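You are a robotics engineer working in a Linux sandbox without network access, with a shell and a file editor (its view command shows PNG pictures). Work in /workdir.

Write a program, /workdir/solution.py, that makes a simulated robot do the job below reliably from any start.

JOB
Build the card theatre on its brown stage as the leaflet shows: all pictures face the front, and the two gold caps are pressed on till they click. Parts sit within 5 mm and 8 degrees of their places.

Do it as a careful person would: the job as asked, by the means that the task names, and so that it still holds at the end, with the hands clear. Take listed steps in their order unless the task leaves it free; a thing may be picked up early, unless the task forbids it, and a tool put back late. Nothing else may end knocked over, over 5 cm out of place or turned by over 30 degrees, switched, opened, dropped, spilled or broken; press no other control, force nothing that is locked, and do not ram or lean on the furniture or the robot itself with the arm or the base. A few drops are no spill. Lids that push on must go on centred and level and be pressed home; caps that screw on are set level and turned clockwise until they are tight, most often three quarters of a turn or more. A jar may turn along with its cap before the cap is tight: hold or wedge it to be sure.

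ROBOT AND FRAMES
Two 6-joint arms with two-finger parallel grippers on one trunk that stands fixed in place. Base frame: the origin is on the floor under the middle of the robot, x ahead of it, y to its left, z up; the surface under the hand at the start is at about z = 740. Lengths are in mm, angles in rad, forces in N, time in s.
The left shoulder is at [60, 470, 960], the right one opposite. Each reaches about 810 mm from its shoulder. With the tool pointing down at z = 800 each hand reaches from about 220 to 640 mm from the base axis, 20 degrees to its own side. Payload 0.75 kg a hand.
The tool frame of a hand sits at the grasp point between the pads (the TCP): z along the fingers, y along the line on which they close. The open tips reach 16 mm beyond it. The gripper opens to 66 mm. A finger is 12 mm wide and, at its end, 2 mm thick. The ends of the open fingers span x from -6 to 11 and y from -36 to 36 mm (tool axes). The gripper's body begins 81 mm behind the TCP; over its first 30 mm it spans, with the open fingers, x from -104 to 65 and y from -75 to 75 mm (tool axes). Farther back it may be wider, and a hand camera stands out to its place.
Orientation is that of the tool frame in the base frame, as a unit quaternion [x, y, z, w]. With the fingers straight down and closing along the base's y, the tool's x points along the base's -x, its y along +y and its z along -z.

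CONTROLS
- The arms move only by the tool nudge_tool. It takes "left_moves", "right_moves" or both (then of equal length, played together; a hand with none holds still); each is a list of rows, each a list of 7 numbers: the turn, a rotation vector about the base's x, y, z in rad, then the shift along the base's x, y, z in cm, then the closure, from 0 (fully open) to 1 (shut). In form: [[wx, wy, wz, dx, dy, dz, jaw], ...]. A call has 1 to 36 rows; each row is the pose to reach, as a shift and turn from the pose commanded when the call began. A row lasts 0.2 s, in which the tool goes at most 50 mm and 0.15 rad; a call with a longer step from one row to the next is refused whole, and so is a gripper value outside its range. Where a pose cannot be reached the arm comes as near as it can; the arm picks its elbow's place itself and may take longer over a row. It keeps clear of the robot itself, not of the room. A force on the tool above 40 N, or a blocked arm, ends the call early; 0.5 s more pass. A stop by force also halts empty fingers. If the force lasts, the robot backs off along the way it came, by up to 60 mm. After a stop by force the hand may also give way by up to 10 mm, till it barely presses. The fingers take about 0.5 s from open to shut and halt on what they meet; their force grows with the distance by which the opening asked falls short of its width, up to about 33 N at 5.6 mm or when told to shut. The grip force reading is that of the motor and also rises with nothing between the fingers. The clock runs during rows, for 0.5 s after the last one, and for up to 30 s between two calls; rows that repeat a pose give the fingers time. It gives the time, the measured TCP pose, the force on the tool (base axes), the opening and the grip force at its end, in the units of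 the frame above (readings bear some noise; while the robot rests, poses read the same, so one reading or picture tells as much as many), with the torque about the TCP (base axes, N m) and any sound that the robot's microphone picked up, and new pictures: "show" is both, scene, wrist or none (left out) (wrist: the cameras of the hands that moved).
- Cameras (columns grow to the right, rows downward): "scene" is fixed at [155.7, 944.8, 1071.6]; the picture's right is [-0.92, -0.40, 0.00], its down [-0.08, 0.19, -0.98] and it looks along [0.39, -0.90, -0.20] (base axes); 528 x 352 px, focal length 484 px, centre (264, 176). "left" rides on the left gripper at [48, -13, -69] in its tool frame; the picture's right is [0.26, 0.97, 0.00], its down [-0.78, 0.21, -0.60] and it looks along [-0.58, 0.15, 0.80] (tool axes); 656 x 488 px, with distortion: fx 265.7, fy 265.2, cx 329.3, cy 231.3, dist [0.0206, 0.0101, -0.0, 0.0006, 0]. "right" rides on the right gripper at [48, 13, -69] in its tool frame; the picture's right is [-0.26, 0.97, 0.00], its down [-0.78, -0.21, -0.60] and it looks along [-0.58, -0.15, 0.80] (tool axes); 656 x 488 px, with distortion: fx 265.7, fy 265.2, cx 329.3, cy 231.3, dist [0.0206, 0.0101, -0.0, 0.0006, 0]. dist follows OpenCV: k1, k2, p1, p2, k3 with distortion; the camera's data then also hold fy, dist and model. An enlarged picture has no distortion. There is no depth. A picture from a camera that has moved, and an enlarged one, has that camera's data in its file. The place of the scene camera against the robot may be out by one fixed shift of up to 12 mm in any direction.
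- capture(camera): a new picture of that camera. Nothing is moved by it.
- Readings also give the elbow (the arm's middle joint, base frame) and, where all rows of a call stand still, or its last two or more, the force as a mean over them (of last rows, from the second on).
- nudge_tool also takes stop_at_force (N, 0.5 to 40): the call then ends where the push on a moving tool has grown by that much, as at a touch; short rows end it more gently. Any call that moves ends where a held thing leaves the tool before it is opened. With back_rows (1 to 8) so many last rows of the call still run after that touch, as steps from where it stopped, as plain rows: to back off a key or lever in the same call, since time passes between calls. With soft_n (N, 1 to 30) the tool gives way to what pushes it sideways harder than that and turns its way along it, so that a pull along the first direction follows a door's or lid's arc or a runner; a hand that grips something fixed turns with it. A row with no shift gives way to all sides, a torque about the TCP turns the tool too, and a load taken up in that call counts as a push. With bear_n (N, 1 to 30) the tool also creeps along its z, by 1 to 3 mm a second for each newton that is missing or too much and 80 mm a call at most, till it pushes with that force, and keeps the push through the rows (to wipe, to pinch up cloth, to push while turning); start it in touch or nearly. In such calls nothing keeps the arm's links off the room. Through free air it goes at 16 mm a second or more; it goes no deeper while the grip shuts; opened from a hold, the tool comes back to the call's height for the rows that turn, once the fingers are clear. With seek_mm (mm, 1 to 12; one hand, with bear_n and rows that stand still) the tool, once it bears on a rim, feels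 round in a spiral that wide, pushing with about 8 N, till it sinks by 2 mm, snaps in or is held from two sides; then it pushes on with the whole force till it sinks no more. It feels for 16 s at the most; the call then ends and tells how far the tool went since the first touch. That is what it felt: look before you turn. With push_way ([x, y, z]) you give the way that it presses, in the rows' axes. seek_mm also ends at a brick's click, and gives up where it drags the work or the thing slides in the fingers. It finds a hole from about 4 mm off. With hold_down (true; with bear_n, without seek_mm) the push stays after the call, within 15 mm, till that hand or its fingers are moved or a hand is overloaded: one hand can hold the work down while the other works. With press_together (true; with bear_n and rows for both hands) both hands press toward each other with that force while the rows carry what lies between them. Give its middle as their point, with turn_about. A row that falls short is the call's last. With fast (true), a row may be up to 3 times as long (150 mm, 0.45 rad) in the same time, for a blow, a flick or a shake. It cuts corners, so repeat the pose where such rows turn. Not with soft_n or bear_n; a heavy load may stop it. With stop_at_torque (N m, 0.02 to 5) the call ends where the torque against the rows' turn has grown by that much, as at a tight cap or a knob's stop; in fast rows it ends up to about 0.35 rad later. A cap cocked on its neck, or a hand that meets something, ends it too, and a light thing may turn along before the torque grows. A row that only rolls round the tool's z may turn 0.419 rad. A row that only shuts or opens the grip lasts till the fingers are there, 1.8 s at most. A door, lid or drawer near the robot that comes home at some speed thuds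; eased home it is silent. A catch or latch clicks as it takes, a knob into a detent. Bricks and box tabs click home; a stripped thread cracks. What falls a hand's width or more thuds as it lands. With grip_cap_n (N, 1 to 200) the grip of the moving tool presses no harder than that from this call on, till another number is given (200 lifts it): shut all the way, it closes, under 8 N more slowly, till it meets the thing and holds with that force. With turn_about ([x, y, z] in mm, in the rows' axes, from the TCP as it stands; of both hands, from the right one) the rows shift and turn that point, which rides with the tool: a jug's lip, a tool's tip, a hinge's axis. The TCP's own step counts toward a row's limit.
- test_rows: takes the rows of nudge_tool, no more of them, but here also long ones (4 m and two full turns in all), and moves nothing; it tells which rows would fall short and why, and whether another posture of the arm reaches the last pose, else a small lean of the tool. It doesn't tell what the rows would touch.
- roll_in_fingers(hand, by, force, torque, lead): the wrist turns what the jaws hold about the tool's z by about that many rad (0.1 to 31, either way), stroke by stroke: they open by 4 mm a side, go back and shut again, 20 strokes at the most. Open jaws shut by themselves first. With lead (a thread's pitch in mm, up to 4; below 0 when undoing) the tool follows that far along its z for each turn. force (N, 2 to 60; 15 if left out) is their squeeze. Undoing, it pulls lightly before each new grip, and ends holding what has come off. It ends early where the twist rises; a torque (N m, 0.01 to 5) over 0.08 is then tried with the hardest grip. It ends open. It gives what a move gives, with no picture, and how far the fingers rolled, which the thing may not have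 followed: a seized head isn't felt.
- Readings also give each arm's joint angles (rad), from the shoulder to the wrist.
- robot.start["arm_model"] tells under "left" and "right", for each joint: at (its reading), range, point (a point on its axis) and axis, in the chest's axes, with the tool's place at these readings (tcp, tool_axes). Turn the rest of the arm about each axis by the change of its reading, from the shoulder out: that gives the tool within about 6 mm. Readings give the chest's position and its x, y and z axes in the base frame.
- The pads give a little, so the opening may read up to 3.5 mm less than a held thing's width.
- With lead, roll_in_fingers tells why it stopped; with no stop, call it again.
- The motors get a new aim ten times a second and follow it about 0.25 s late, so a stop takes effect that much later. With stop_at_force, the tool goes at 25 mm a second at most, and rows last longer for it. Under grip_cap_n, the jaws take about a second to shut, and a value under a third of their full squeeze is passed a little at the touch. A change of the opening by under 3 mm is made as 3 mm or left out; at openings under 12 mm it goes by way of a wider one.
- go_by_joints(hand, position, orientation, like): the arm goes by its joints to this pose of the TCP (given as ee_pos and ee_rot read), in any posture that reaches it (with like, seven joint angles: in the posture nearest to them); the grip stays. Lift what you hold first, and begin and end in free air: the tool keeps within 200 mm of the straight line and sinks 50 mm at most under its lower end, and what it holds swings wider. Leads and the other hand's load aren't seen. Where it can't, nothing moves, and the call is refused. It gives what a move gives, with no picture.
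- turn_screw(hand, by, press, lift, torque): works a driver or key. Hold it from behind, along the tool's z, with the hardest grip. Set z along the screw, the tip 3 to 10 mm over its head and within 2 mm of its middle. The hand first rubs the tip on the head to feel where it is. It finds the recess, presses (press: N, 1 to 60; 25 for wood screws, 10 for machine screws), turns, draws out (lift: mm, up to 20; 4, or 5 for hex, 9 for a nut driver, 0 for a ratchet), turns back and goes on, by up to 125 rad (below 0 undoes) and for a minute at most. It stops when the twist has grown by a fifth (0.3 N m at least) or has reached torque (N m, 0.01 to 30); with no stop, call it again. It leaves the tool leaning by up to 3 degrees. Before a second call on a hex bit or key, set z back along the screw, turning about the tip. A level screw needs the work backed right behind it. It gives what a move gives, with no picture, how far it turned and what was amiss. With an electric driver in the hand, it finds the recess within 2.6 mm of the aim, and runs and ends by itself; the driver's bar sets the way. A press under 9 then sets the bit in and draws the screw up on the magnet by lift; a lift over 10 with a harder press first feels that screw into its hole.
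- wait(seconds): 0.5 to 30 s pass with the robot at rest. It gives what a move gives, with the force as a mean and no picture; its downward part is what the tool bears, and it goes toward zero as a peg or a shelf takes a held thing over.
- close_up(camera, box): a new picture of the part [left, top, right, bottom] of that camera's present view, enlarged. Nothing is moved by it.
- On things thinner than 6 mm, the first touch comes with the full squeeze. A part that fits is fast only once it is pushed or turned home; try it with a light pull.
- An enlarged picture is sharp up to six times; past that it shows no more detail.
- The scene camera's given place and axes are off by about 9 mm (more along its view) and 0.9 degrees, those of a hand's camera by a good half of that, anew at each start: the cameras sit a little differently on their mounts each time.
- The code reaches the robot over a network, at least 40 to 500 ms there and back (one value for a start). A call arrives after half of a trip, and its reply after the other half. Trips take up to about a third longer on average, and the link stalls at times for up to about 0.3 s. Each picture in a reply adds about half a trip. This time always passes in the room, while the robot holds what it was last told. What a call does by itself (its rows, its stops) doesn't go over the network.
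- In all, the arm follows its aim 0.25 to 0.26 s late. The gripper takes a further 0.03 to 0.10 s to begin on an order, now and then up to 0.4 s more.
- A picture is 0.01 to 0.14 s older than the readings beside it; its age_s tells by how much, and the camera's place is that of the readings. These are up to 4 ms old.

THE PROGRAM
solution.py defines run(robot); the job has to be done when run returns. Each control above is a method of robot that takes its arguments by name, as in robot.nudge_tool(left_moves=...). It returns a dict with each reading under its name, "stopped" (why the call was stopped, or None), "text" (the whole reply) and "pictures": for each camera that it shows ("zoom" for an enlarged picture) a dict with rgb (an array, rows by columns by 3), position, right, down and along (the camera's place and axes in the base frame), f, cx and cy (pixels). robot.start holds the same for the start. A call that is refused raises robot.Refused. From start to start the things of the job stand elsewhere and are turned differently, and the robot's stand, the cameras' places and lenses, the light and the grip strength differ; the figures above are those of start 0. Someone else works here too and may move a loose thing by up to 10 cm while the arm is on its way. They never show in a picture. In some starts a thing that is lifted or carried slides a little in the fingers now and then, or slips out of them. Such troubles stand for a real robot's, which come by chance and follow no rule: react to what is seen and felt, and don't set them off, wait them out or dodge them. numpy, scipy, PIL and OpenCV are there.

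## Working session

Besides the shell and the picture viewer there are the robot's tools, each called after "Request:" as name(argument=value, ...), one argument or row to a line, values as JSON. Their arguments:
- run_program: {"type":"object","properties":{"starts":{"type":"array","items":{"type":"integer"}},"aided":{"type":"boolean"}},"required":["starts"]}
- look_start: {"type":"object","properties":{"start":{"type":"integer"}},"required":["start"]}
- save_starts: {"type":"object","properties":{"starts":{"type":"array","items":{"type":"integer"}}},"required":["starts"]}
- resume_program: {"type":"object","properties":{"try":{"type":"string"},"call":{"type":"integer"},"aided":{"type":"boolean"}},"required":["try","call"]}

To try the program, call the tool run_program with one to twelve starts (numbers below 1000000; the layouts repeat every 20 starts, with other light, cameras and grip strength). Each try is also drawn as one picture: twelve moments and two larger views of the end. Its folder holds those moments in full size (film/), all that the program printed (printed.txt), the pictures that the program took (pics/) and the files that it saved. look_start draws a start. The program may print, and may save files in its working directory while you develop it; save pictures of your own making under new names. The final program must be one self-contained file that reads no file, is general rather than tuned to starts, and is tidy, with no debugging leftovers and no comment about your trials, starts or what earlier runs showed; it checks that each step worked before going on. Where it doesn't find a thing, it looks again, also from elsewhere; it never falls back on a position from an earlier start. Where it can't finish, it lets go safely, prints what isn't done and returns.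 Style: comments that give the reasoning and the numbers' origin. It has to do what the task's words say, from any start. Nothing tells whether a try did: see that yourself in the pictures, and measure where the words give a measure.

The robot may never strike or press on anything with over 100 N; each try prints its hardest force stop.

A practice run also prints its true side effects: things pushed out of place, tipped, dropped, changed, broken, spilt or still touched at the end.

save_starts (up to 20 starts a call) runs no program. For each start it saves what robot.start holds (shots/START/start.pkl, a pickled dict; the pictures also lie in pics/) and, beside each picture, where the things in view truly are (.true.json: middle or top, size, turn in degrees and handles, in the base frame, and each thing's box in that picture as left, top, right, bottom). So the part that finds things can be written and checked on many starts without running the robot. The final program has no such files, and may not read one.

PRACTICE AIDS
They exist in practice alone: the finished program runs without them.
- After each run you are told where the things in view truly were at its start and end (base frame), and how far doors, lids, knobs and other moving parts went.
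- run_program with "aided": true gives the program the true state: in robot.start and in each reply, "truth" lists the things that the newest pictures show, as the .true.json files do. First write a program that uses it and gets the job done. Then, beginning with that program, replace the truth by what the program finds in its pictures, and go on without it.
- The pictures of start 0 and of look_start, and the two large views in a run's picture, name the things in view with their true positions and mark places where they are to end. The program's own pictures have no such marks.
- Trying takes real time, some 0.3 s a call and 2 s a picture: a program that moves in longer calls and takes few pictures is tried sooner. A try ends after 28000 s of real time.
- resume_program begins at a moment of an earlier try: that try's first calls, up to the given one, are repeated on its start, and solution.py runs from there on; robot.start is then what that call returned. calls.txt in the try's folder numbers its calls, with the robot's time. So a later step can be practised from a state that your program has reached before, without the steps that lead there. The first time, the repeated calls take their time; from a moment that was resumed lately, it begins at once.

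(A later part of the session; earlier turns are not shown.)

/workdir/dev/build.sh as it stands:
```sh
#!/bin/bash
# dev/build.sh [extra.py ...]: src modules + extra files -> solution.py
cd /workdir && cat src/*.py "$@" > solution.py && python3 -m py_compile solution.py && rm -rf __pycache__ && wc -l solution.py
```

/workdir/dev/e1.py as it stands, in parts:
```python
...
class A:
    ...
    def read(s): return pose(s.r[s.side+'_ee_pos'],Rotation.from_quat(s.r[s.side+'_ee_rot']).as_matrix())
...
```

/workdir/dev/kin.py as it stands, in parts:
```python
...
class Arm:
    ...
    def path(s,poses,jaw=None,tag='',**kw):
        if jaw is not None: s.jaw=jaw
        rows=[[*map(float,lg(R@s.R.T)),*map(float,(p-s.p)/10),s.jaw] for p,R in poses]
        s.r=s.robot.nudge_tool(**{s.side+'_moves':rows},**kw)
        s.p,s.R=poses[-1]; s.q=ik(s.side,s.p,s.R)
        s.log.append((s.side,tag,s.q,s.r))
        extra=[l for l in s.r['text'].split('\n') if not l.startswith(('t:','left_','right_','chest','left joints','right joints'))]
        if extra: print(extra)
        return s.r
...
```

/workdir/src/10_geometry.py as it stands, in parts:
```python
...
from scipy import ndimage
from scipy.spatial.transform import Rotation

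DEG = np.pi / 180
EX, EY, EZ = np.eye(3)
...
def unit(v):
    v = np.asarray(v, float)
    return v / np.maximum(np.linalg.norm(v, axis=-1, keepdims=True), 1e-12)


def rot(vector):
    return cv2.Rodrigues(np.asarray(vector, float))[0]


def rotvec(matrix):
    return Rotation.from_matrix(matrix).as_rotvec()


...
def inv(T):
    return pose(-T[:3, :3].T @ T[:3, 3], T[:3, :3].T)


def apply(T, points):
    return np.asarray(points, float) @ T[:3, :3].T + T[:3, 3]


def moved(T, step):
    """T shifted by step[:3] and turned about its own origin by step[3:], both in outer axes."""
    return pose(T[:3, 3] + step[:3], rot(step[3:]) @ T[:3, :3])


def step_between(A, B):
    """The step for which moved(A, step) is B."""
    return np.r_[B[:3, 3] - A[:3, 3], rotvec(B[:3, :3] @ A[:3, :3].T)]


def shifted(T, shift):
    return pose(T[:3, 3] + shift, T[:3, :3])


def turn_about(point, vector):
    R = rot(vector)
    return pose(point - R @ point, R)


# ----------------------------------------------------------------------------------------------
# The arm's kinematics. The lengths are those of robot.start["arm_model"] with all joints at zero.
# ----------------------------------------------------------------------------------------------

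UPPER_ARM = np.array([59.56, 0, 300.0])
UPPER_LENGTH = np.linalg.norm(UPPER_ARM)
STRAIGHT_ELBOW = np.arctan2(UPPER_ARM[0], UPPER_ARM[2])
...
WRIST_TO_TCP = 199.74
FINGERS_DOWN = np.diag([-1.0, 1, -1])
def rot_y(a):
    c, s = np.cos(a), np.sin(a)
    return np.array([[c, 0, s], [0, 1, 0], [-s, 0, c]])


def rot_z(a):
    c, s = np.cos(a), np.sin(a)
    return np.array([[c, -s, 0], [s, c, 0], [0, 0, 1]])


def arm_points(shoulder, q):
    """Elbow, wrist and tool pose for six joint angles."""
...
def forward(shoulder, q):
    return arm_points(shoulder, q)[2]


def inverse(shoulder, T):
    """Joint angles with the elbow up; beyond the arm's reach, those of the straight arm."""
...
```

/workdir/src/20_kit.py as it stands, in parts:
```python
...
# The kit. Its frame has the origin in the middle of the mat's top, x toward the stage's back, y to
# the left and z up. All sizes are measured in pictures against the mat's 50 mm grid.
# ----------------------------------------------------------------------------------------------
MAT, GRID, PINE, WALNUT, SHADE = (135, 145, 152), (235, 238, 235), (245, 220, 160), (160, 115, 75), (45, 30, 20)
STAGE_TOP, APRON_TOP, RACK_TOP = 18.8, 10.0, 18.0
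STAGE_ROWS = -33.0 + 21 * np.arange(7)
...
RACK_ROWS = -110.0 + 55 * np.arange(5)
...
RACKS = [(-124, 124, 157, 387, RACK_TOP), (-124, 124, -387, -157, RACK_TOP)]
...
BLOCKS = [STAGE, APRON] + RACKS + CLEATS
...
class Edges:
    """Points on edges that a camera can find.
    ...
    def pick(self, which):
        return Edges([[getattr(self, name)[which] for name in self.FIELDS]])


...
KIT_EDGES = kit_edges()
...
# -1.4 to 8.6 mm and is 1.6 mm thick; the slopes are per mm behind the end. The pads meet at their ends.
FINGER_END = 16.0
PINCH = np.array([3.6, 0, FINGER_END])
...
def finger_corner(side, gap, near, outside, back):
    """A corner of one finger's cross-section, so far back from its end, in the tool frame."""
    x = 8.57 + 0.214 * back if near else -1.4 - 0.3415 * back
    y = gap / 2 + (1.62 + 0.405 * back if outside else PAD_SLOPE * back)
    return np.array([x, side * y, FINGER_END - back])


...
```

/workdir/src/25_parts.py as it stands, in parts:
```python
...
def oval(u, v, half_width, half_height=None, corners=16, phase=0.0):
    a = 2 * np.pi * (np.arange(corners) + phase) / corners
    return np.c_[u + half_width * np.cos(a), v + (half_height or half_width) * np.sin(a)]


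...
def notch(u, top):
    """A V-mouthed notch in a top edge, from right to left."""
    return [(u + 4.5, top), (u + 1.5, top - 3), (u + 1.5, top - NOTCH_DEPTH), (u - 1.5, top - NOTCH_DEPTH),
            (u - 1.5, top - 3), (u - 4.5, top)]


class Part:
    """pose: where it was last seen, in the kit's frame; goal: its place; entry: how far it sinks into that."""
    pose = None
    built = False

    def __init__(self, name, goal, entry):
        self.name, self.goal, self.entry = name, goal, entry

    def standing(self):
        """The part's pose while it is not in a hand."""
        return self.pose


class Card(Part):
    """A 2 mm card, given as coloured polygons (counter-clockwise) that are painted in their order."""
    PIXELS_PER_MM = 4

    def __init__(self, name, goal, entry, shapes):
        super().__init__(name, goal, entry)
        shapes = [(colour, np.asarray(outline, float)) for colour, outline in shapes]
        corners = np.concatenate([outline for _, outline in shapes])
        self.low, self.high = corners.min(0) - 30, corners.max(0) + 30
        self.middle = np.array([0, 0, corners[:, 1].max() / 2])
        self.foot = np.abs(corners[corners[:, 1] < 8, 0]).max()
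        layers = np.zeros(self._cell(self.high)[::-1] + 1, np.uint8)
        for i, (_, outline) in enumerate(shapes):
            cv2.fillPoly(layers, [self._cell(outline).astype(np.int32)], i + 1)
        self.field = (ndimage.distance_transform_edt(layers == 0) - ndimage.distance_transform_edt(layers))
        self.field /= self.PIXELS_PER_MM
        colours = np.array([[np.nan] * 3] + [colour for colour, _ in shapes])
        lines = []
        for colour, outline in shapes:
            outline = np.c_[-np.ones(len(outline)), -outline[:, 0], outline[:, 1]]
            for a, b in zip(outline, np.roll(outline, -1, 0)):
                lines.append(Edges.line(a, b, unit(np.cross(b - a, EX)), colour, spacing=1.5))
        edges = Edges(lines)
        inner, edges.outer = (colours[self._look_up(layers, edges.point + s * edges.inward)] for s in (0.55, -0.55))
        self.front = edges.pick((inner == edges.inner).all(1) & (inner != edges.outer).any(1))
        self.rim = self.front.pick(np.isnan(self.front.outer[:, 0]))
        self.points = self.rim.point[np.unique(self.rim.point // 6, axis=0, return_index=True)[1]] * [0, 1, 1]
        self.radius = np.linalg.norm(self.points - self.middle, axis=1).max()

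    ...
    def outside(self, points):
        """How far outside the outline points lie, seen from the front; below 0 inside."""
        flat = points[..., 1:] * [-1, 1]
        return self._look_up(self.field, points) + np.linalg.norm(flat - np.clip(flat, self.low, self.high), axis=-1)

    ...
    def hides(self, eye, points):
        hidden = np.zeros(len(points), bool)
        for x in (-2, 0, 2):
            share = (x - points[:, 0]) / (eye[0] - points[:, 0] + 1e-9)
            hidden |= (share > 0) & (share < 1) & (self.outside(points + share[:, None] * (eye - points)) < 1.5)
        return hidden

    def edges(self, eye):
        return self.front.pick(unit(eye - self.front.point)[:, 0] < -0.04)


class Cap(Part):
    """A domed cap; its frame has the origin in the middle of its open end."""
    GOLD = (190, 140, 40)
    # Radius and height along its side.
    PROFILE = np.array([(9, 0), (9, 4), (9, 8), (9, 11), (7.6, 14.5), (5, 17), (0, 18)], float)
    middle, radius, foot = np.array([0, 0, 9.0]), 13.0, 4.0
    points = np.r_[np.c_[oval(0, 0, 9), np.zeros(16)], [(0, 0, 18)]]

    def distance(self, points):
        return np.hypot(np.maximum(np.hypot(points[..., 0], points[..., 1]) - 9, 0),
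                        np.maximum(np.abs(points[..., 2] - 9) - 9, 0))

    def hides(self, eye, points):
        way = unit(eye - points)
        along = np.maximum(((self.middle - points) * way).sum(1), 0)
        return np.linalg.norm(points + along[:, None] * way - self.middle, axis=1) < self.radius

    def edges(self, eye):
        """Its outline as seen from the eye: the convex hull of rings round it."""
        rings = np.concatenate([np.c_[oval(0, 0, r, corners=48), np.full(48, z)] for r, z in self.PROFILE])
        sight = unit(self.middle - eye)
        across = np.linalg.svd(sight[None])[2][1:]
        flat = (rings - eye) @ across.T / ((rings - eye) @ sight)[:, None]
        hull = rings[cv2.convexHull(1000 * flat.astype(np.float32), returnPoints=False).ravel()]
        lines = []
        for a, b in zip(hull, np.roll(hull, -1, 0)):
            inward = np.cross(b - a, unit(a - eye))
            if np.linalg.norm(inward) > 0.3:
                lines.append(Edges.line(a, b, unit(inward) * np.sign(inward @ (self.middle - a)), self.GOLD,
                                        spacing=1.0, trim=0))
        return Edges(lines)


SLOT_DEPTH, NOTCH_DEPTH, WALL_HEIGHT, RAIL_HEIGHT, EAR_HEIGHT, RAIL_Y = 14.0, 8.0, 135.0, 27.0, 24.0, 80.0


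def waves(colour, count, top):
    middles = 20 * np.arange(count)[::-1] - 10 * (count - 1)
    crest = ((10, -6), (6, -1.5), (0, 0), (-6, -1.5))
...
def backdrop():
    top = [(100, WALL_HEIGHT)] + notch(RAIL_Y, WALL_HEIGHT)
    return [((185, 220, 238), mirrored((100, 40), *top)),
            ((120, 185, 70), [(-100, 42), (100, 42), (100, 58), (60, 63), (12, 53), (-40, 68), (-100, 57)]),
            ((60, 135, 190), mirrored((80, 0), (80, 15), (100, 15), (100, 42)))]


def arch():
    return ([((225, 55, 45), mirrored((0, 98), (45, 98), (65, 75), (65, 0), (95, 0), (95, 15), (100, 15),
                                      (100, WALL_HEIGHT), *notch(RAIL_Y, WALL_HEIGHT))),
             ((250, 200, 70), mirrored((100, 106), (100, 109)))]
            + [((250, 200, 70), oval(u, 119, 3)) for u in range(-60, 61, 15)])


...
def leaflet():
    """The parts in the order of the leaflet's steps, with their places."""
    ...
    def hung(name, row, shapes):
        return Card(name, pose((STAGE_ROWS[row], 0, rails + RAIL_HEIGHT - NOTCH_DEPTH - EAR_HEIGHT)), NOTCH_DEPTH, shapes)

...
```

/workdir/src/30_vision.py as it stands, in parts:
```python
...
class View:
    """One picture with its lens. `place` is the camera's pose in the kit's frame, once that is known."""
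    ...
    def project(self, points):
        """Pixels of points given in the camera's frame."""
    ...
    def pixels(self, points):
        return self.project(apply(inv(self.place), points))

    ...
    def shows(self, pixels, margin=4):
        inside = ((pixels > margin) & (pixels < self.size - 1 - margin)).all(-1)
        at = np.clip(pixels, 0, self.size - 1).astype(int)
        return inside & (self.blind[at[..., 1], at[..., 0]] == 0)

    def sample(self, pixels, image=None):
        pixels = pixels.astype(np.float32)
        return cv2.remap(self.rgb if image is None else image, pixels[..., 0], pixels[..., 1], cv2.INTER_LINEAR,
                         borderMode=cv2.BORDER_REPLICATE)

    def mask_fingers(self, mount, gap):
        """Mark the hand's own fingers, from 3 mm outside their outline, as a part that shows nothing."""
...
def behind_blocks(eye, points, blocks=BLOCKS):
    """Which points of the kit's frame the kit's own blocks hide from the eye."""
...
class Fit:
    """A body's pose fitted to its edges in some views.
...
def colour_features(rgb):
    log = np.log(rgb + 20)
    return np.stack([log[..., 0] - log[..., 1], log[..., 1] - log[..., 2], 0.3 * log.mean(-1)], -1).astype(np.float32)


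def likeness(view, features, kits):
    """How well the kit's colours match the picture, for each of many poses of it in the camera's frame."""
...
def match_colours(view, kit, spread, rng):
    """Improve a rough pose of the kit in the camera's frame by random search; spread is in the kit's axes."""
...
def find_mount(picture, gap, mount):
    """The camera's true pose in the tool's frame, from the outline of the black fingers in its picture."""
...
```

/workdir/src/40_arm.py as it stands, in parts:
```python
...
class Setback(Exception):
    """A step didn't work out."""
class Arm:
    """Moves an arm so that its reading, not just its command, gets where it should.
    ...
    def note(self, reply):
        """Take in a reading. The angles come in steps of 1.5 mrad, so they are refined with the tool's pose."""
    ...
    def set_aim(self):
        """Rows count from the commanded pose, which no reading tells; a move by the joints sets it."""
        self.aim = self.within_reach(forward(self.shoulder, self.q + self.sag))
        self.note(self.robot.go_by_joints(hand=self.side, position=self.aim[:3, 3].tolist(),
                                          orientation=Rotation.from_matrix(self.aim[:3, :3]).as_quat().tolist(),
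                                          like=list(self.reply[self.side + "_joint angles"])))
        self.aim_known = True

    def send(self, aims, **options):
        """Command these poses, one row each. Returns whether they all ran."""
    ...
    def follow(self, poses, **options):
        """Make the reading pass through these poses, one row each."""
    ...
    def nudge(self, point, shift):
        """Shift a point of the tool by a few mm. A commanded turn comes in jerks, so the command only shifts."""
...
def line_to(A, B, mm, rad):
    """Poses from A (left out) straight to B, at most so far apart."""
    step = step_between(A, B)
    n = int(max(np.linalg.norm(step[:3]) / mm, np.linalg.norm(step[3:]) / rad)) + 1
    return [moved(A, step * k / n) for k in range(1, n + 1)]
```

View /tmp/a.png

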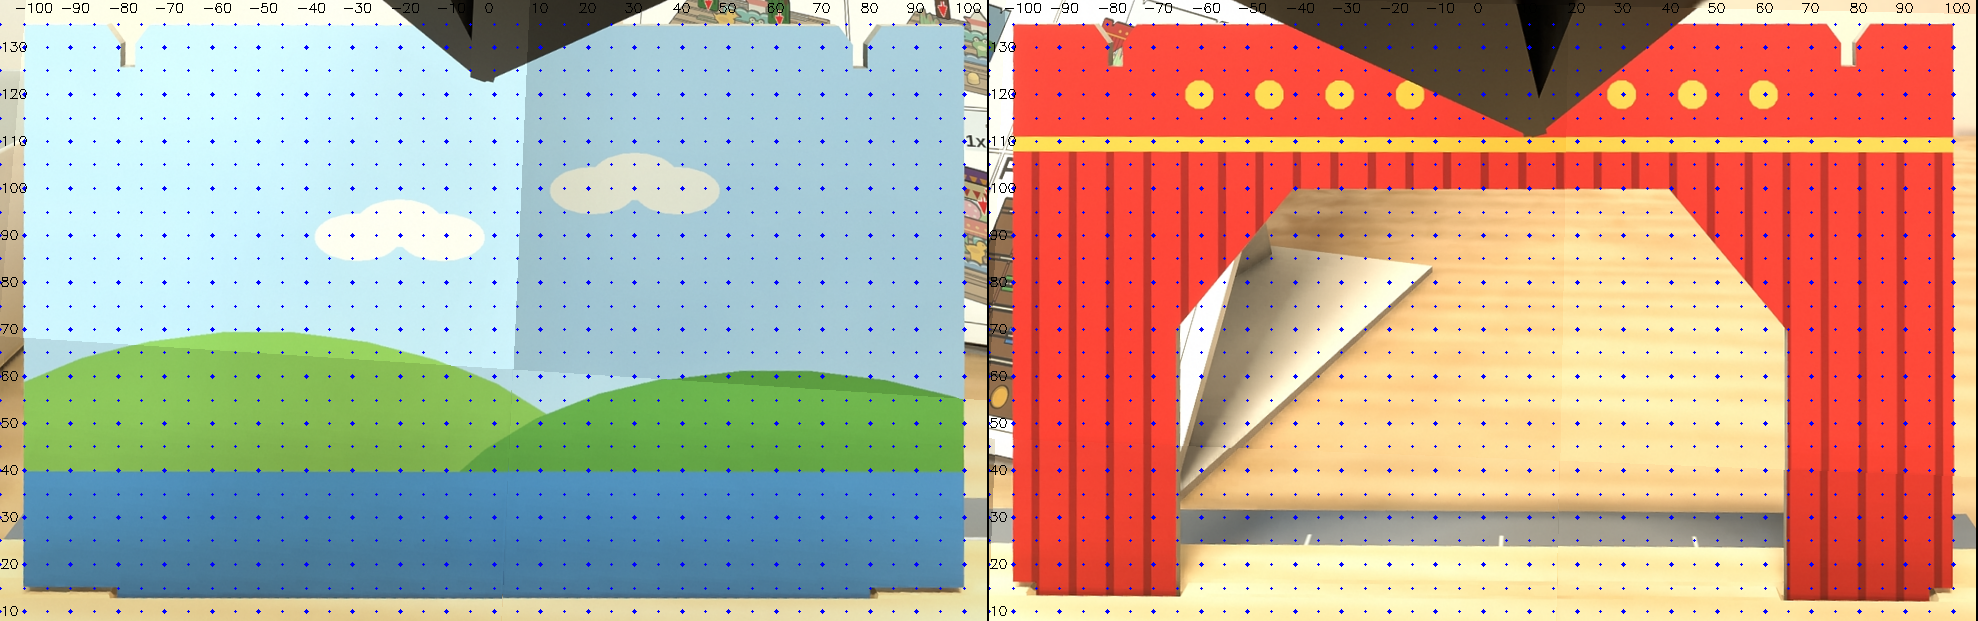

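```bash
cd /workdir && python3 - <<'E'
s=open('src/25_parts.py').read()
s=s.replace("14.0, 8.0, 135.0, 27.0, 24.0, 80.0","14.0, 9.0, 135.0, 27.0, 24.0, 78.0")
s=s.replace("(u + 1.5, top - 3), (u + 1.5, top - NOTCH_DEPTH), (u - 1.5, top - NOTCH_DEPTH),\n            (u - 1.5, top - 3)","(u + 1.4, top - 4), (u + 1.4, top - NOTCH_DEPTH), (u - 1.4, top - NOTCH_DEPTH),\n            (u - 1.4, top - 4)")
s=s.replace("[(-100, 42), (100, 42), (100, 58), (60, 63), (12, 53), (-40, 68), (-100, 57)]","[(-100, 40), (100, 40), (100, 55), (80, 59.6), (60, 61), (40, 59.6), (22, 56), (11, 52),\n                              (0, 58.7), (-25, 66.8), (-50, 69.4), (-75, 66.8), (-100, 58.7)]").replace("(100, 42)))]","(100, 40)))]")
s=s.replace("(0, 98), (45, 98), (65, 75)","(0, 100), (40, 100), (65, 70)").replace("(100, 106), (100, 109)","(100, 108), (100, 111)").replace("oval(u, 119, 3)","oval(u, 120, 3)")
a=s.index("    def standing(self)"); b=s.index("class Card(Part)")
s=s[:a]+'''    def above_goal(self, height, lean=0.0):
        """Its pose with the seat that high above the mouth of its place, leaning toward its picture's side."""
        return self.goal @ pose(EZ * (self.entry + height)) @ turn_about(self.seat, -lean * EY)


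'''+s[b:]
s=s.replace('''    """pose: where it was last seen, in the kit's frame; goal: its place; entry: how far it sinks into that."""
    pose = None
''','''    """pose: where it was last seen, in the kit's frame; goal: its place; seat: the middle of the edge that it
    rests on there; entry: how far that edge sinks in."""
    pose = None
    seat = np.zeros(3)
''')
s=s.replace('''    def __init__(self, name, goal, entry, shapes):
        super().__init__(name, goal, entry)
''','''    def __init__(self, name, goal, entry, shapes, seat=0.0):
        super().__init__(name, goal, entry)
        self.seat = seat * EZ
''').replace('''        return Card(name, pose((STAGE_ROWS[row], 0, rails + RAIL_HEIGHT - NOTCH_DEPTH - EAR_HEIGHT)), NOTCH_DEPTH, shapes)''',
'''        goal = pose((STAGE_ROWS[row], 0, rails + RAIL_HEIGHT - NOTCH_DEPTH - EAR_HEIGHT))
        return Card(name, goal, NOTCH_DEPTH, shapes, EAR_HEIGHT)''')
s=s.replace("    PIXELS_PER_MM = 4\n","    PIXELS_PER_MM = 4\n    thickness = 2.0\n")
s=s.replace('''[:, 0] < -0.04)
''','''[:, 0] < -0.04)

    def grips(self, sign):
        """Tool poses in the card's frame that pinch it flat, with the camera on the lower side."""
        depths = np.arange(-150.0, 150)
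        for tilt in np.arange(0, 81, 8) * DEG:
            R = rot(-sign * tilt * EX) @ rot_z(-sign * 90 * DEG) @ FINGERS_DOWN
            for aside in np.arange(-120, 121, 2 if self.radius < 60 else 6):
                line = self.middle + aside * R[:, 0] + depths[:, None] * R[:, 2]
                depth = depths - depths[np.argmax(self.outside(line) < 0)]
                # The finger's 10 mm wide end, and the 7 mm behind it that the pads press, lie all on card.
                pad = [self.outside(line + x * R[:, 0] + z * R[:, 2]) for x in (-5, 0, 5) for z in (0, -3.5, -7)]
                good = (np.max(pad, 0) < -1) & (depth >= 10) & (depth <= 24)
                if good.any():
                    yield pose(line[good.argmax()] - R @ PINCH, R)
''')
s=s.replace("    middle, radius, foot = np.array([0, 0, 9.0]), 13.0, 4.0","    middle, radius, foot, thickness = np.array([0, 0, 9.0]), 13.0, 4.0, 18.0")
s=s.replace('''        return Edges(lines)

''','''        return Edges(lines)

    def grips(self, sign):
        for tilt in np.arange(0, 49, 4) * DEG:
            R = rot_y(-tilt) @ FINGERS_DOWN
            yield pose(8.5 * EZ - R @ (PINCH - 4 * EZ), R)

''')
open('src/25_parts.py','w').write(s)
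s=open('src/10_geometry.py').read()
s=s.replace("from scipy.spatial.transform","from scipy.spatial.distance import cdist\nfrom scipy.spatial.transform")
s=s.replace('''    return pose(point - R @ point, R)
''','''    return pose(point - R @ point, R)


def firmness_about(T, frame, mm, degrees):
    """The inverse covariance of a step of T that shifts along and turns about a frame's axes by about so much."""
    R, J = frame[:3, :3], np.zeros((6, 6))
    J[:3, :3], J[3:, 3:], J[:3, 3:] = R, R, np.cross(R.T, T[:3, 3] - frame[:3, 3]).T
    return np.linalg.inv(J @ np.diag(np.r_[mm, np.multiply(degrees, DEG)] ** 2) @ J.T)
''')
open('src/10_geometry.py','w').write(s)
s=open('src/30_vision.py').read()
s+='''

def evidence(view, edges, poses, hidden, blur):
    """For each of many poses of a body: how much of its edges the picture shows within about `blur` mm."""
    edges = edges.pick(slice(None, None, len(edges.point) // 120 + 1))
    reach = np.median(np.linalg.norm(poses[:, :3, 3] - view.place[:3, 3], axis=1))
    image = cv2.GaussianBlur(view.rgb, (0, 0), max(0.4 * blur * view.f[0] / reach, 0.5))
    to_camera = inv(view.place) @ poses
    at = [view.project((edges.point + s * edges.inward) @ to_camera[:, :3, :3].transpose(0, 2, 1)
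                       + to_camera[:, None, :3, 3]) for s in (blur, -blur)]
    inner, outer = (view.sample(a, image) for a in at)
    seen = view.shows(at[0]) & ~hidden(edges.point)
    hue = np.exp(-(np.linalg.norm(unit(inner + 25) - unit(edges.inner + 25), axis=2) / 0.16) ** 2)
    way = (unit(outer - inner) * unit(np.nan_to_num(edges.outer - edges.inner))).sum(2)
    way = np.where(np.isnan(edges.outer[:, 0]), 1, np.clip(2 * way - 0.5, 0, 1))
    score = hue * way * np.tanh(np.linalg.norm(outer - inner, axis=2) / 45) ** 2
    return (score * seen).sum(1) / np.maximum(seen.sum(1), 0.5 * len(edges.point))
'''
open('src/30_vision.py','w').write(s)
E
cat > src/45_hand.py <<'E'

# ----------------------------------------------------------------------------------------------
# The hands, in the kit's frame
# ----------------------------------------------------------------------------------------------

class Calibration:
    """A Kalman filter, fed by every picture, for what ties the readings to the kit's frame.

    The state: a step of the kit's pose, then for each arm the errors of its six joint readings and a step of
    its tool. The wrist's readings are out by some degrees, the other joints' by about half a degree.
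    """
    ARM = [0.009] * 3 + [0.035] * 3 + [1.0] * 3 + [0.006] * 3
    # What such a model leaves unexplained from one posture to the next.
    REST = np.array([0.5] * 3 + [0.002] * 3)

    def __init__(self):
        self.kit, self.state = pose((500, 0, MAT_HEIGHT)), np.zeros(30)
        self.covariance = np.diag(np.array([30, 30, 6, 0.003, 0.003, 0.08] + 2 * self.ARM) ** 2)

    def kit_pose(self):
        return moved(self.kit, self.state[:6])


class Hand(Arm):
    """An arm with its fingers and camera. load: the part that it holds; grip: that part's pose in the tool frame."""
    # Up to this distance between shoulder and wrist the arm can still be steered finely.
    STRETCH = 597.0

    def __init__(self, robot, side, calibration):
        super().__init__(robot, side)
        self.calibration, self.own = calibration, slice(6, 18) if side == "left" else slice(18, 30)
        picture = robot.start["pictures"][side]
        u, _, v = np.linalg.svd(np.array([picture["right"], picture["down"], picture["along"]]).T)
        self.mount = inv(self.pose) @ pose(picture["position"], u @ v)
        self.rest, self.rest_at = np.zeros(6), np.zeros(3)
        self.load = self.grip = None

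    def true_pose(self, state):
        own = state[self.own]
        return (inv(moved(self.calibration.kit, state[:6])) @ forward(self.shoulder, self.q + own[:6])
                @ moved(np.eye(4), own[6:]))

    def rest_near(self, T):
        """What the last picture showed beyond the model; it holds only near where it was taken."""
        return self.rest * np.exp(-(np.linalg.norm(T[:3, 3] - self.rest_at) / 80) ** 2)

    @property
    def tool(self):
        T = self.true_pose(self.calibration.state)
        return moved(T, self.rest_near(T))

    def in_base(self, T):
        return self.calibration.kit_pose() @ T @ inv(moved(np.eye(4), self.calibration.state[self.own][6:]))

    def joints_for(self, T):
        return inverse(self.shoulder, self.in_base(moved(T, -self.rest_near(T)))) - self.calibration.state[self.own][:6]

    def to_wrist(self, T):
        """From the shoulder to the wrist, for one tool pose or many."""
        return T[..., :3, 3] - WRIST_TO_TCP * T[..., :3, 2] - apply(inv(self.calibration.kit_pose()), self.shoulder)

    def stretch(self, T):
        return np.linalg.norm(self.to_wrist(T), axis=-1)

    def drawn_in(self, T):
        return shifted(T, -unit(self.to_wrist(T) * [1, 1, 0]) * max(self.stretch(T) - self.STRETCH - 2, 0))

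    def at_ease(self, T):
        """Whether a pose is well inside the joints' ranges and away from the straight wrist."""
        q = self.joints_for(T)
        return (self.stretch(T) < self.STRETCH + 4 and np.linalg.norm(self.to_wrist(T)[:2]) > 150 and q[1] < 1.2
                and abs(q[3]) < 2.4 and 0.2 < q[4] < 2.12 and abs(q[5]) < 2.9)

    def move(self, poses, **options):
        if not self.follow([forward(self.shoulder, self.joints_for(T)) for T in poses], **options):
            raise Setback(f"the {self.side} arm was stopped: {self.reply['stopped']}")

    def go_straight(self, T, mm=6):
        self.move(line_to(self.tool, T, mm, mm / 150))

    def shift_point(self, point, goal):
        """Bring a point of the tool's frame to a place a few mm away."""
        if not self.nudge(point, self.calibration.kit_pose()[:3, :3] @ (goal - apply(self.tool, point))):
            raise Setback(f"the {self.side} arm was stopped: {self.reply['stopped']}")

    def open_to(self, gap):
        self.jaw = 1 - gap / OPENING
        self.send([self.aim])

    def rest_a_moment(self):
        self.note(self.robot.wait(seconds=0.5))

    def body(self, gap):
        """Balls (x, y, z, radius) that cover the hand, in the tool's frame."""
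        fingers = [(*np.mean([finger_corner(s, gap, n, outside, back) for n in near], 0), 0.05 * back)
                   for s in (-1, 1) for back in (0, 4, 8, 14, 21, 30, 40, 50) for outside in (0, 1)
                   for near in ([0], [1], [0, 1])]
        knuckles = [(x, s * (gap / 2 + 13), z, 14) for s in (-1, 1) for x in (-11, 11) for z in (-44, -60)]
        rail = [(x, y, -86, 19) for x in (-6, 6) for y in range(-60, 61, 15)]
        camera = [(50, -13 * self.sign, -78, 17), (30, -13 * self.sign, -82, 10)]
        housing = [(x, y, z, 27) for x, z in ((-85, -112), (-62, -124)) for y in (-5, 5)]
        wrist = [(-6, 0, z, 35) for z in range(-200, -119, 20)]
        return np.array(fingers + knuckles + rail + camera + housing + wrist)

    def balls(self, T=None, body=None):
        """The hand and forearm in the kit's frame."""
        T, body = self.tool if T is None else T, self.body(self.gap) if body is None else body
        elbow, wrist, _ = arm_points(self.shoulder, inverse(self.shoulder, self.in_base(T)))
        forearm = apply(inv(self.calibration.kit_pose()), np.linspace(wrist, elbow, 9))
        return np.r_[np.c_[apply(T, body[:, :3]), body[:, 3]], np.c_[forearm, np.full(9, 38)]]


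def gap_between(a, b):
    return (cdist(a[:, :3], b[:, :3]) - a[:, 3:] - b[:, 3]).min()


def behind_balls(eye, points, balls):
    way, far = unit(points - eye), np.linalg.norm(points - eye, axis=1)
    centres = balls[:, :3] - eye
    along = way @ centres.T
    near_ray = (centres ** 2).sum(1) - along ** 2 < (balls[:, 3] + np.clip(3 + 2 * balls[:, 3], 0, 6)) ** 2
    return (near_ray & (along > 0) & (along < far[:, None] + 3)).any(1)
E
cat > src/50_scene.py <<'E'

# ----------------------------------------------------------------------------------------------
# The scene: where everything is, what is in the way, and how to look at it
# ----------------------------------------------------------------------------------------------

class Scene:
    # Space to keep out of, as blocks: the leaflet behind the board and whatever stands beside it.
    AROUND = [(215, 600, -260, 260, 290), (-400, 600, 440, 900, 75), (-400, 600, -900, -440, 75)]
    # The deck that carries the arms, in the base frame.
    DECK = (-400, 190, -700, 700, 835)

    def __init__(self, robot):
        self.robot, self.parts, self.rng = robot, leaflet(), np.random.default_rng(0)
        self.calibration = Calibration()
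        self.hands = [Hand(robot, side, self.calibration) for side in ("left", "right")]
        self.surveyed = False

    def other(self, hand):
        return self.hands[hand is self.hands[0]]

    def whereabouts(self, but=None):
        """The parts that have been found, with their present poses."""
        held = {hand.load: hand.tool @ hand.grip for hand in self.hands if hand.load}
        return [(part, held.get(part, part.pose)) for part in self.parts if part.pose is not None and part is not but]

    # ---- room to move

    def clearance(self, balls, but=None):
        def to_blocks(points, blocks):
            b = np.array(blocks, float)[:, None]
            beyond = np.maximum(np.maximum(b[..., 0:4:2] - points[:, :2], points[:, :2] - b[..., 1:4:2]), 0)
            return np.sqrt((beyond ** 2).sum(2) + np.maximum(points[:, 2] - b[..., 4], 0) ** 2).min(0)

        unseen = [] if self.surveyed else [(*rack[:4], WALL_HEIGHT + 5) for rack in RACKS]
        points = balls[:, :3]
        room = np.minimum(to_blocks(points, BLOCKS + self.AROUND + unseen), points[:, 2])
        room = np.minimum(room, to_blocks(apply(self.calibration.kit_pose(), points), [self.DECK]))
        least = (room - balls[:, 3]).min()
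        for part, T in self.whereabouts(but):
            least = min(least, (part.distance(apply(inv(T), points)) - balls[:, 3]).min())
        return least

    def travel(self, hand, goal, margin=14):
        """Go to a pose by the shortest of some detours, upward and toward the robot, that has room all along."""
        start, other = hand.tool, self.other(hand).balls()
        body = hand.body(max(hand.gap, OPENING * (1 - hand.jaw)))
        if hand.load:
            body = np.r_[body, np.c_[apply(hand.grip, hand.load.points), np.ones(len(hand.load.points))]]

        def room(T):
            balls = hand.balls(T, body)
            return min(self.clearance(balls, hand.load), gap_between(balls, other) - 15) if hand.at_ease(T) else -99

        ends, best = [(start[:3, 3], room(start)), (goal[:3, 3], room(goal))], (-margin / 2, None, None)
        top = max(start[2, 3], goal[2, 3])
        detours = [(up, back) for up in (0, 20, 45, 75, 110, 150) for back in (0, 40, 100, 180)]
        for detour in [None] + sorted(detours, key=lambda d: d[0] + 0.6 * d[1]):
            corners = [start, goal]
            if detour:
                corners[1:1] = [shifted(T, (top + detour[0] - T[2, 3]) * EZ) for T in corners]
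                middle = moved(corners[1], step_between(corners[1], corners[2]) / 2)
                corners.insert(2, shifted(middle, -detour[1] * EX))
            path = [hand.drawn_in(T) for A, B in zip(corners, corners[1:]) for T in line_to(A, B, 9, 0.04)]
            rooms, spare = [], 0
            for T in path:
                rooms.append(room(T))
                # Near the ends there can be no more room than the ends have.
                need = min([margin] + [r - 1.5 + 0.2 * np.linalg.norm(T[:3, 3] - p) for p, r in ends])
                spare = min(spare, rooms[-1] - need)
                if spare <= best[0]:
                    break
            if spare > best[0]:
                best = spare, path, rooms
            if spare == 0:
                break
        _, path, rooms = best
        if path is None:
            raise Setback(f"the {hand.side} hand has no free way")
        # The arm cuts corners by about one row's length, so rows are short where room is scarce.
        rows, i = [], -1
        while i < len(path) - 1:
            i = min(i + int(np.clip(min(rooms[max(i - 1, 0):i + 6]) / 11, 1, 3)), len(path) - 1)
            rows.append(path[i])
        hand.move(rows)

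    # ---- looking

    def hidden(self, hand, eye, points, but=None, other=None):
        """Which points this hand's camera can't see from the eye."""
        hidden = behind_blocks(eye, points) | behind_balls(eye, points, self.other(hand).balls() if other is None else other)
        for part, T in self.whereabouts(but):
            hidden |= part.hides(apply(inv(T), eye), apply(inv(T), points))
        return hidden

    def picture(self, hand, points=None):
        """A new picture, enlarged to these points if given."""
        if points is None:
            view = hand.view = View(self.robot.capture(camera=hand.side)["pictures"][hand.side])
        else:
            at, size = hand.view.project(apply(inv(hand.tool @ hand.mount), points)), hand.view.size
            half = size * np.clip(((np.ptp(at, axis=0) + 40) / size).max(), 0.25, 0.8) / 2
            middle = np.clip((at.min(0) + at.max(0)) / 2, half, size - half)
            box = np.r_[middle - half, middle + half].astype(int).tolist()
            view = View(self.robot.close_up(camera=hand.side, box=box)["pictures"]["zoom"])
        view.mask_fingers(hand.mount, hand.gap)
        view.place, view.hand = hand.tool @ hand.mount, hand
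        return view

    def look(self, hand, points=None):
        hand.rest_a_moment()
        view = self.picture(hand, points)
        self.locate(hand, view)
        return view

    def locate(self, hand, view, start=None):
        """Find the camera's pose from the kit's edges, and learn from it. Returns whether that worked."""
        c = self.calibration
        guess = inv(hand.true_pose(c.state) @ hand.mount)
        H = np.array([step_between(guess, inv(hand.true_pose(c.state + 1e-5 * e) @ hand.mount)) / 1e-5
                      for e in np.eye(len(c.state))]).T
        rest = H[:, hand.own][:, 6:] * c.REST
        expected = H @ c.covariance @ H.T + rest @ rest.T
        firmness = np.linalg.inv(expected)
        start = inv(view.place) if start is None else start
        edges = KIT_EDGES.pick(view.shows(view.project(apply(start, KIT_EDGES.point)), -60))
        sights = [(view, np.eye(4), edges.pick(~self.hidden(hand, inv(start)[:3, 3], edges.point)))]
        fit = Fit(sights, guess, firmness, (6, 3, 1.5), start)
        for _ in range(12):
            if fit.share > 0.7 or fit.expected < 60:
                break
            start = moved(guess, np.linalg.cholesky(expected) @ self.rng.standard_normal(6))
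            fit = max(fit, Fit(sights, guess, firmness, (12, 6, 3, 1.5), start), key=lambda f: f.found * f.share)
        step = step_between(guess, fit.pose)
        if fit.share < 0.55 or fit.found < 60 or step @ firmness @ step > 100:
            return False
        gain = c.covariance @ H.T @ firmness
        c.state = c.state + gain @ step
        c.covariance = c.covariance - gain @ (expected - np.linalg.inv(fit.firmness)) @ gain.T
        view.place, model = inv(fit.pose), hand.true_pose(c.state)
        hand.rest, hand.rest_at = step_between(model, view.place @ inv(hand.mount)), model[:3, 3]
        return True

    def sights(self, part, T, views):
        """The part's edges that each view can show, if it is at about this pose."""
        sights = []
        for view in views:
            eye = view.place[:3, 3]
            edges = part.edges(apply(inv(T), eye))
            sights.append((view, view.place, edges.pick(~self.hidden(view.hand, eye, apply(T, edges.point), part))))
        return sights

    @staticmethod
    def facing(hand, target, azimuth, elevation, distance):
        """The tool pose whose camera has a target in the free part of its picture, just beside the fingers' ends."""
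        sight = rot_z(azimuth) @ rot_y(elevation) @ EX
        R = rot_z(azimuth) @ rot_y(elevation + 17 * DEG - 90 * DEG) @ FINGERS_DOWN
        return pose(target - distance * sight - R @ hand.mount[:3, 3], R)

    def free_for(self, hand, T, others):
        balls = hand.balls(T, hand.body(OPENING))
        return (hand.at_ease(T) and hand.stretch(T) < hand.STRETCH - 10 and self.clearance(balls) > 18
                and all(gap_between(balls, other) > 40 for other in others))

    def viewpoint(self, hand, part, T, others):
        """From where this hand sees most of a part at the pose T, while the other one is at others[0]."""
        front = np.arctan2(T[1, 0], T[0, 0]) if isinstance(part, Card) else 0
        best = (0, None)
        for azimuth in -hand.sign * np.arange(0, 76, 15) * DEG:
            for elevation in np.array([22, 32, 42, 54]) * DEG:
                for distance in (170, 210, 260, 320, 390):
                    tool = self.facing(hand, apply(T, part.middle), azimuth, elevation, distance)
                    if distance < 2.3 * part.radius or not self.free_for(hand, tool, others):
                        continue
                    eye = apply(tool, hand.mount[:3, 3])
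                    seen = 1 - self.hidden(hand, eye, apply(T, part.points), part, others[0]).mean()
                    # From about 35 degrees aside, a card's shift and its lean both show.
                    worth = seen * np.cos(abs(azimuth - front) - 35 * DEG) * np.cos(elevation - 30 * DEG) / (distance + 150)
                    best = max(best, (worth, tool), key=lambda b: b[0])
                    break
        if best[1] is None:
            raise Setback(f"there is no view of the {part.name}")
        return best[1]

    # ---- finding things

    def find_kit(self):
        """Look over the table from high up with both hands, and calibrate their cameras on the way."""
        for hand in self.hands:
            hand.set_aim()
        for ahead, turn in ((15, 30), (28, 15), (5, 45), (20, 0)):
            for hand in sorted(self.hands, key=lambda h: h.sign * h.pose[1, 3]):
                T = pose((310, 190 * hand.sign, 1070), rot_z(-hand.sign * turn * DEG) @ rot_y(-ahead * DEG) @ FINGERS_DOWN)
                hand.follow(line_to(hand.pose, T, 35, 0.12))
            if all([self.first_look(hand) for hand in self.hands]):
                return
        raise Setback("the theatre's board isn't to be seen")

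    def first_look(self, hand):
        hand.rest_a_moment()
        picture = self.robot.capture(camera=hand.side)["pictures"][hand.side]
        mount, share = find_mount(picture, hand.gap, hand.mount)
        if share < 0.75:
            return False
        hand.mount, c = mount, self.calibration
        view = hand.view = View(picture)
        view.mask_fingers(mount, hand.gap)
        view.place = hand.tool @ mount
        first, to_camera = not c.state.any(), inv(hand.pose @ mount)
        rough = [inv(view.place)]
        if first:
            places = np.array([to_camera @ pose((x, y, MAT_HEIGHT), rot_z(a * DEG)) for x in range(330, 720, 15)
                               for y in range(-270, 271, 15) for a in (-20, -10, 0, 10, 20)])
            score = likeness(view, colour_features(cv2.GaussianBlur(view.rgb, (0, 0), 4)), places)
            rough = places[np.argsort(-score)[:12:4]]
        for kit in rough:
            kit = match_colours(view, kit, np.array([20, 20, 8, 0.06, 0.06, 0.06]), self.rng)
            if first:
                seen = inv(to_camera) @ kit
                c.kit = pose((*seen[:2, 3], MAT_HEIGHT), rot_z(np.arctan2(seen[1, 0], seen[0, 0])))
            if self.locate(hand, view, kit):
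                return True
        return False

    def find_cards(self):
        """Look at each rack, from more sides while cards are missing, and search along its rows."""
        for azimuth, elevation, distance in ((30, 42, 330), (0, 50, 300), (50, 55, 280), (-25, 45, 320), (20, 65, 260)):
            for hand, rack in zip(self.hands, RACKS):
                T = self.facing(hand, np.array([-15, np.mean(rack[2:4]), 45]), hand.sign * azimuth * DEG,
                                elevation * DEG, distance)
                missing = [p for p in self.parts if isinstance(p, Card) and p.pose is None]
                if missing and self.free_for(hand, T, [self.other(hand).balls()]):
                    self.travel(hand, T)
                    view = self.look(hand)
                    for card in missing:
                        self.search_rack(card, rack, view)
        self.surveyed = True

    def search_rack(self, card, rack, view):
        floor = RACK_TOP - SLOT_DEPTH
        taken = [(T[0, 3], T[1, 3], part.foot) for part, T in self.whereabouts()]
        spots = [(x, y, floor) for x in RACK_ROWS for y in np.arange(rack[2] + card.foot, rack[3] - card.foot, 1.5)
                 if not any(abs(x - a) < 20 and abs(y - b) < card.foot + foot for a, b, foot in taken)]
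        if not spots:
            return
        # A card has about 2 degrees of play in its slot.
        places = np.array([pose(spot, rot_y(lean * DEG)) for spot in spots for lean in (-1.7, 0, 1.7)])
        edges = card.front.pick(card.front.point[:, 2] > SLOT_DEPTH + 2)
        score = evidence(view, edges, places, lambda points: np.zeros(len(points), bool), 1.6)
        fit = self.fit_standing(card, places[score.argmax()], [view])
        if score.max() > 0.35 and fit.share > 0.6 and fit.found > 25:
            card.pose = fit.pose

    def fit_standing(self, card, T, views):
        firmness = firmness_about(T, T @ pose(6 * EZ), (0.3, 2, 0.3), (0.3, 1.5, 0.3))
        return Fit(self.sights(card, T, views), T, firmness, (4, 2, 1.5))

    def search_caps(self, view):
        """Poses of the loose caps that a view shows: gold spots that have a cap's outline."""
        x, y = np.meshgrid(np.arange(-260, 200, 2.0), np.arange(-260, 260, 2.0))
        ground = np.where(np.abs(x) < BOARD_DEPTH / 2, 0, -BOARD_THICKNESS)
        for x0, x1, y0, y1, top in BLOCKS:
            ground = np.where((x > x0) & (x < x1) & (y > y0) & (y < y1), top, ground)
        points = np.stack([x, y, ground + Cap.middle[2]], -1)
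        at = view.pixels(points)
        r, g, b = np.moveaxis(view.sample(at), -1, 0)
        gold = np.clip((g - b) / (g + 20) - 0.3, 0, 0.3) * (r > g) * view.shows(at)
        score = ndimage.gaussian_filter(gold, 2.2) - ndimage.gaussian_filter(gold, 7)
        peaks = np.argwhere((score == ndimage.maximum_filter(score, 9)) & (score > 0.04))
        found = []
        for i, j in sorted(peaks, key=lambda p: -score[tuple(p)])[:10]:
            if not any(part.hides(apply(inv(T), view.place[:3, 3]), apply(inv(T), points[i, j][None]))[0]
                       for part, T in self.whereabouts() if isinstance(part, Card) or part.built):
                fit = self.fit_cap(pose(points[i, j] - Cap.middle), [view])
                if fit.share > 0.65 and fit.found > 10:
                    found.append(fit.pose)
        return found

    def fit_cap(self, T, views):
        firmness = firmness_about(T, T, (4, 4, 0.2), (0.2, 0.2, 0.01))
        sights = [(view, view.place, self.parts[0].edges(apply(inv(T), view.place[:3, 3]))) for view in views]
        return Fit(sights, T, firmness, (6, 3, 2))
E
python3 - <<'E'
s=open('/workdir/src/20_kit.py').read()
s=s.replace("STAGE_TOP, APRON_TOP","BOARD_DEPTH, BOARD_THICKNESS = 330.0, 16.0\nMAT_HEIGHT = 740 + BOARD_THICKNESS\nSTAGE_TOP, APRON_TOP",1)
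s=s.replace("FINGER_END = 16.0","OPENING, FINGER_END = 66.0, 16.0")
open('/workdir/src/20_kit.py','w').write(s)
E
cat > dev/dbg.py <<'E'

# ---- dev hooks
import pickle, time, os, traceback
np.set_printoptions(precision=1,suppress=True,linewidth=200)
_LAST=[]; _N=[0]
_fit0=Fit.__init__
def _fit(self,*a,**k): _fit0(self,*a,**k); _LAST.append(self); del _LAST[:-20]
Fit.__init__=_fit
def S6(s): return s*[1,1,1,1/DEG,1/DEG,1/DEG]
def overlay(fit,name):
    ims=[]
    for s,cam in fit.searches:
        view=s.view; sc=2
        im=cv2.resize(view.rgb[:,:,::-1].astype(np.uint8),None,fx=sc,fy=sc,interpolation=cv2.INTER_CUBIC)
        at=view.project(apply(inv(cam)@fit.pose,s.edges.point))
        for p,h in zip(at,s.hit): cv2.circle(im,tuple((((np.clip(p,-99,2000)+.5)*sc-.5)*16).astype(int)),20,(255,255,0) if h else (255,0,255),-1,cv2.LINE_AA,4)
        ims.append(cv2.resize(im[::-1,::-1],(984,732),interpolation=cv2.INTER_AREA))
    if ims:
        os.makedirs('ov',exist_ok=True); _N[0]+=1; cv2.imwrite(f'ov/{_N[0]:03d}_{name.replace(" ","_")}.jpg',np.hstack(ims)); return _N[0]
_loc0=Scene.locate
def _loc(self,hand,view,start=None):
    before=hand.tool; n=len(_LAST); del _LAST[:]; ok=_loc0(self,hand,view,start); f=max(_LAST,key=lambda f:f.found*f.share)
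    print('    loc',hand.side[0],'OK' if ok else 'FAIL',f'f{view.f[0]:.0f} n{len(_LAST)} {f.found} {f.share:.2f}',S6(step_between(before,hand.tool)),'' if ok and f.share>.7 else overlay(f,'loc'))
    return ok
Scene.locate=_loc
_ev0=evidence
_EV=[0]
def evidence(*a): s=_ev0(*a); _EV[0]=s.max(); return s
_sr0=Scene.search_rack
def _sr(self,card,rack,view):
    del _LAST[:]; _sr0(self,card,rack,view)
    if _LAST: f=_LAST[-1]; print('    rack',card.name,'FOUND' if card.pose is not None else 'no',f'{_EV[0]:.2f} {f.found} {f.share:.2f}',f.pose[:3,3],rotvec(f.pose[:3,:3])/DEG)
Scene.search_rack=_sr
_send0=Arm.send
def _send(self,aims,**o):
    ok=_send0(self,aims,**o)
    extra=[l for l in self.reply['text'].split('\n') if not l.startswith(('t:','left_','right_','chest','left joints','right joints'))]
    if extra or self.reply['stopped']: print('    !!',self.side,self.reply['t'],self.reply['stopped'],extra)
    return ok
Arm.send=_send
E
cat > dev/e5.py <<'E'
def run(robot):
    t=time.process_time(); sc=Scene(robot); sc.find_kit(); print(sc.calibration.kit_pose()[:3,3],time.process_time()-t)
    sc.find_cards(); print([p.name for p in sc.parts if p.pose is None],sc.calibration.kit_pose()[:3,3],time.process_time()-t)
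    for h in sc.hands:
        sc.travel(h,sc.facing(h,np.array([-110,h.sign*70,0]),-h.sign*20*DEG,68*DEG,240)); v=sc.look(h); del _LAST[:]
        print([T[:3,3] for T in sc.search_caps(v)],[(f.pose[:3,3],f.found,f.share) for f in _LAST])
        for p in ([-60,h.sign*35,14],_LAST[0].pose[:3,3]+[0,0,9]): 
            v=sc.picture(h,np.array([p])); pickle.dump((v.rgb.astype(np.uint8),v.f,v.centre,v.place,p),open(f'z{h.side}{p[2]:.0f}.pkl','wb'))
        sc.travel(h,pose((-150,h.sign*300,230),FINGERS_DOWN))
E
dev/build.sh dev/dbg.py dev/e5.py
```

```text
1308 solution.py
```

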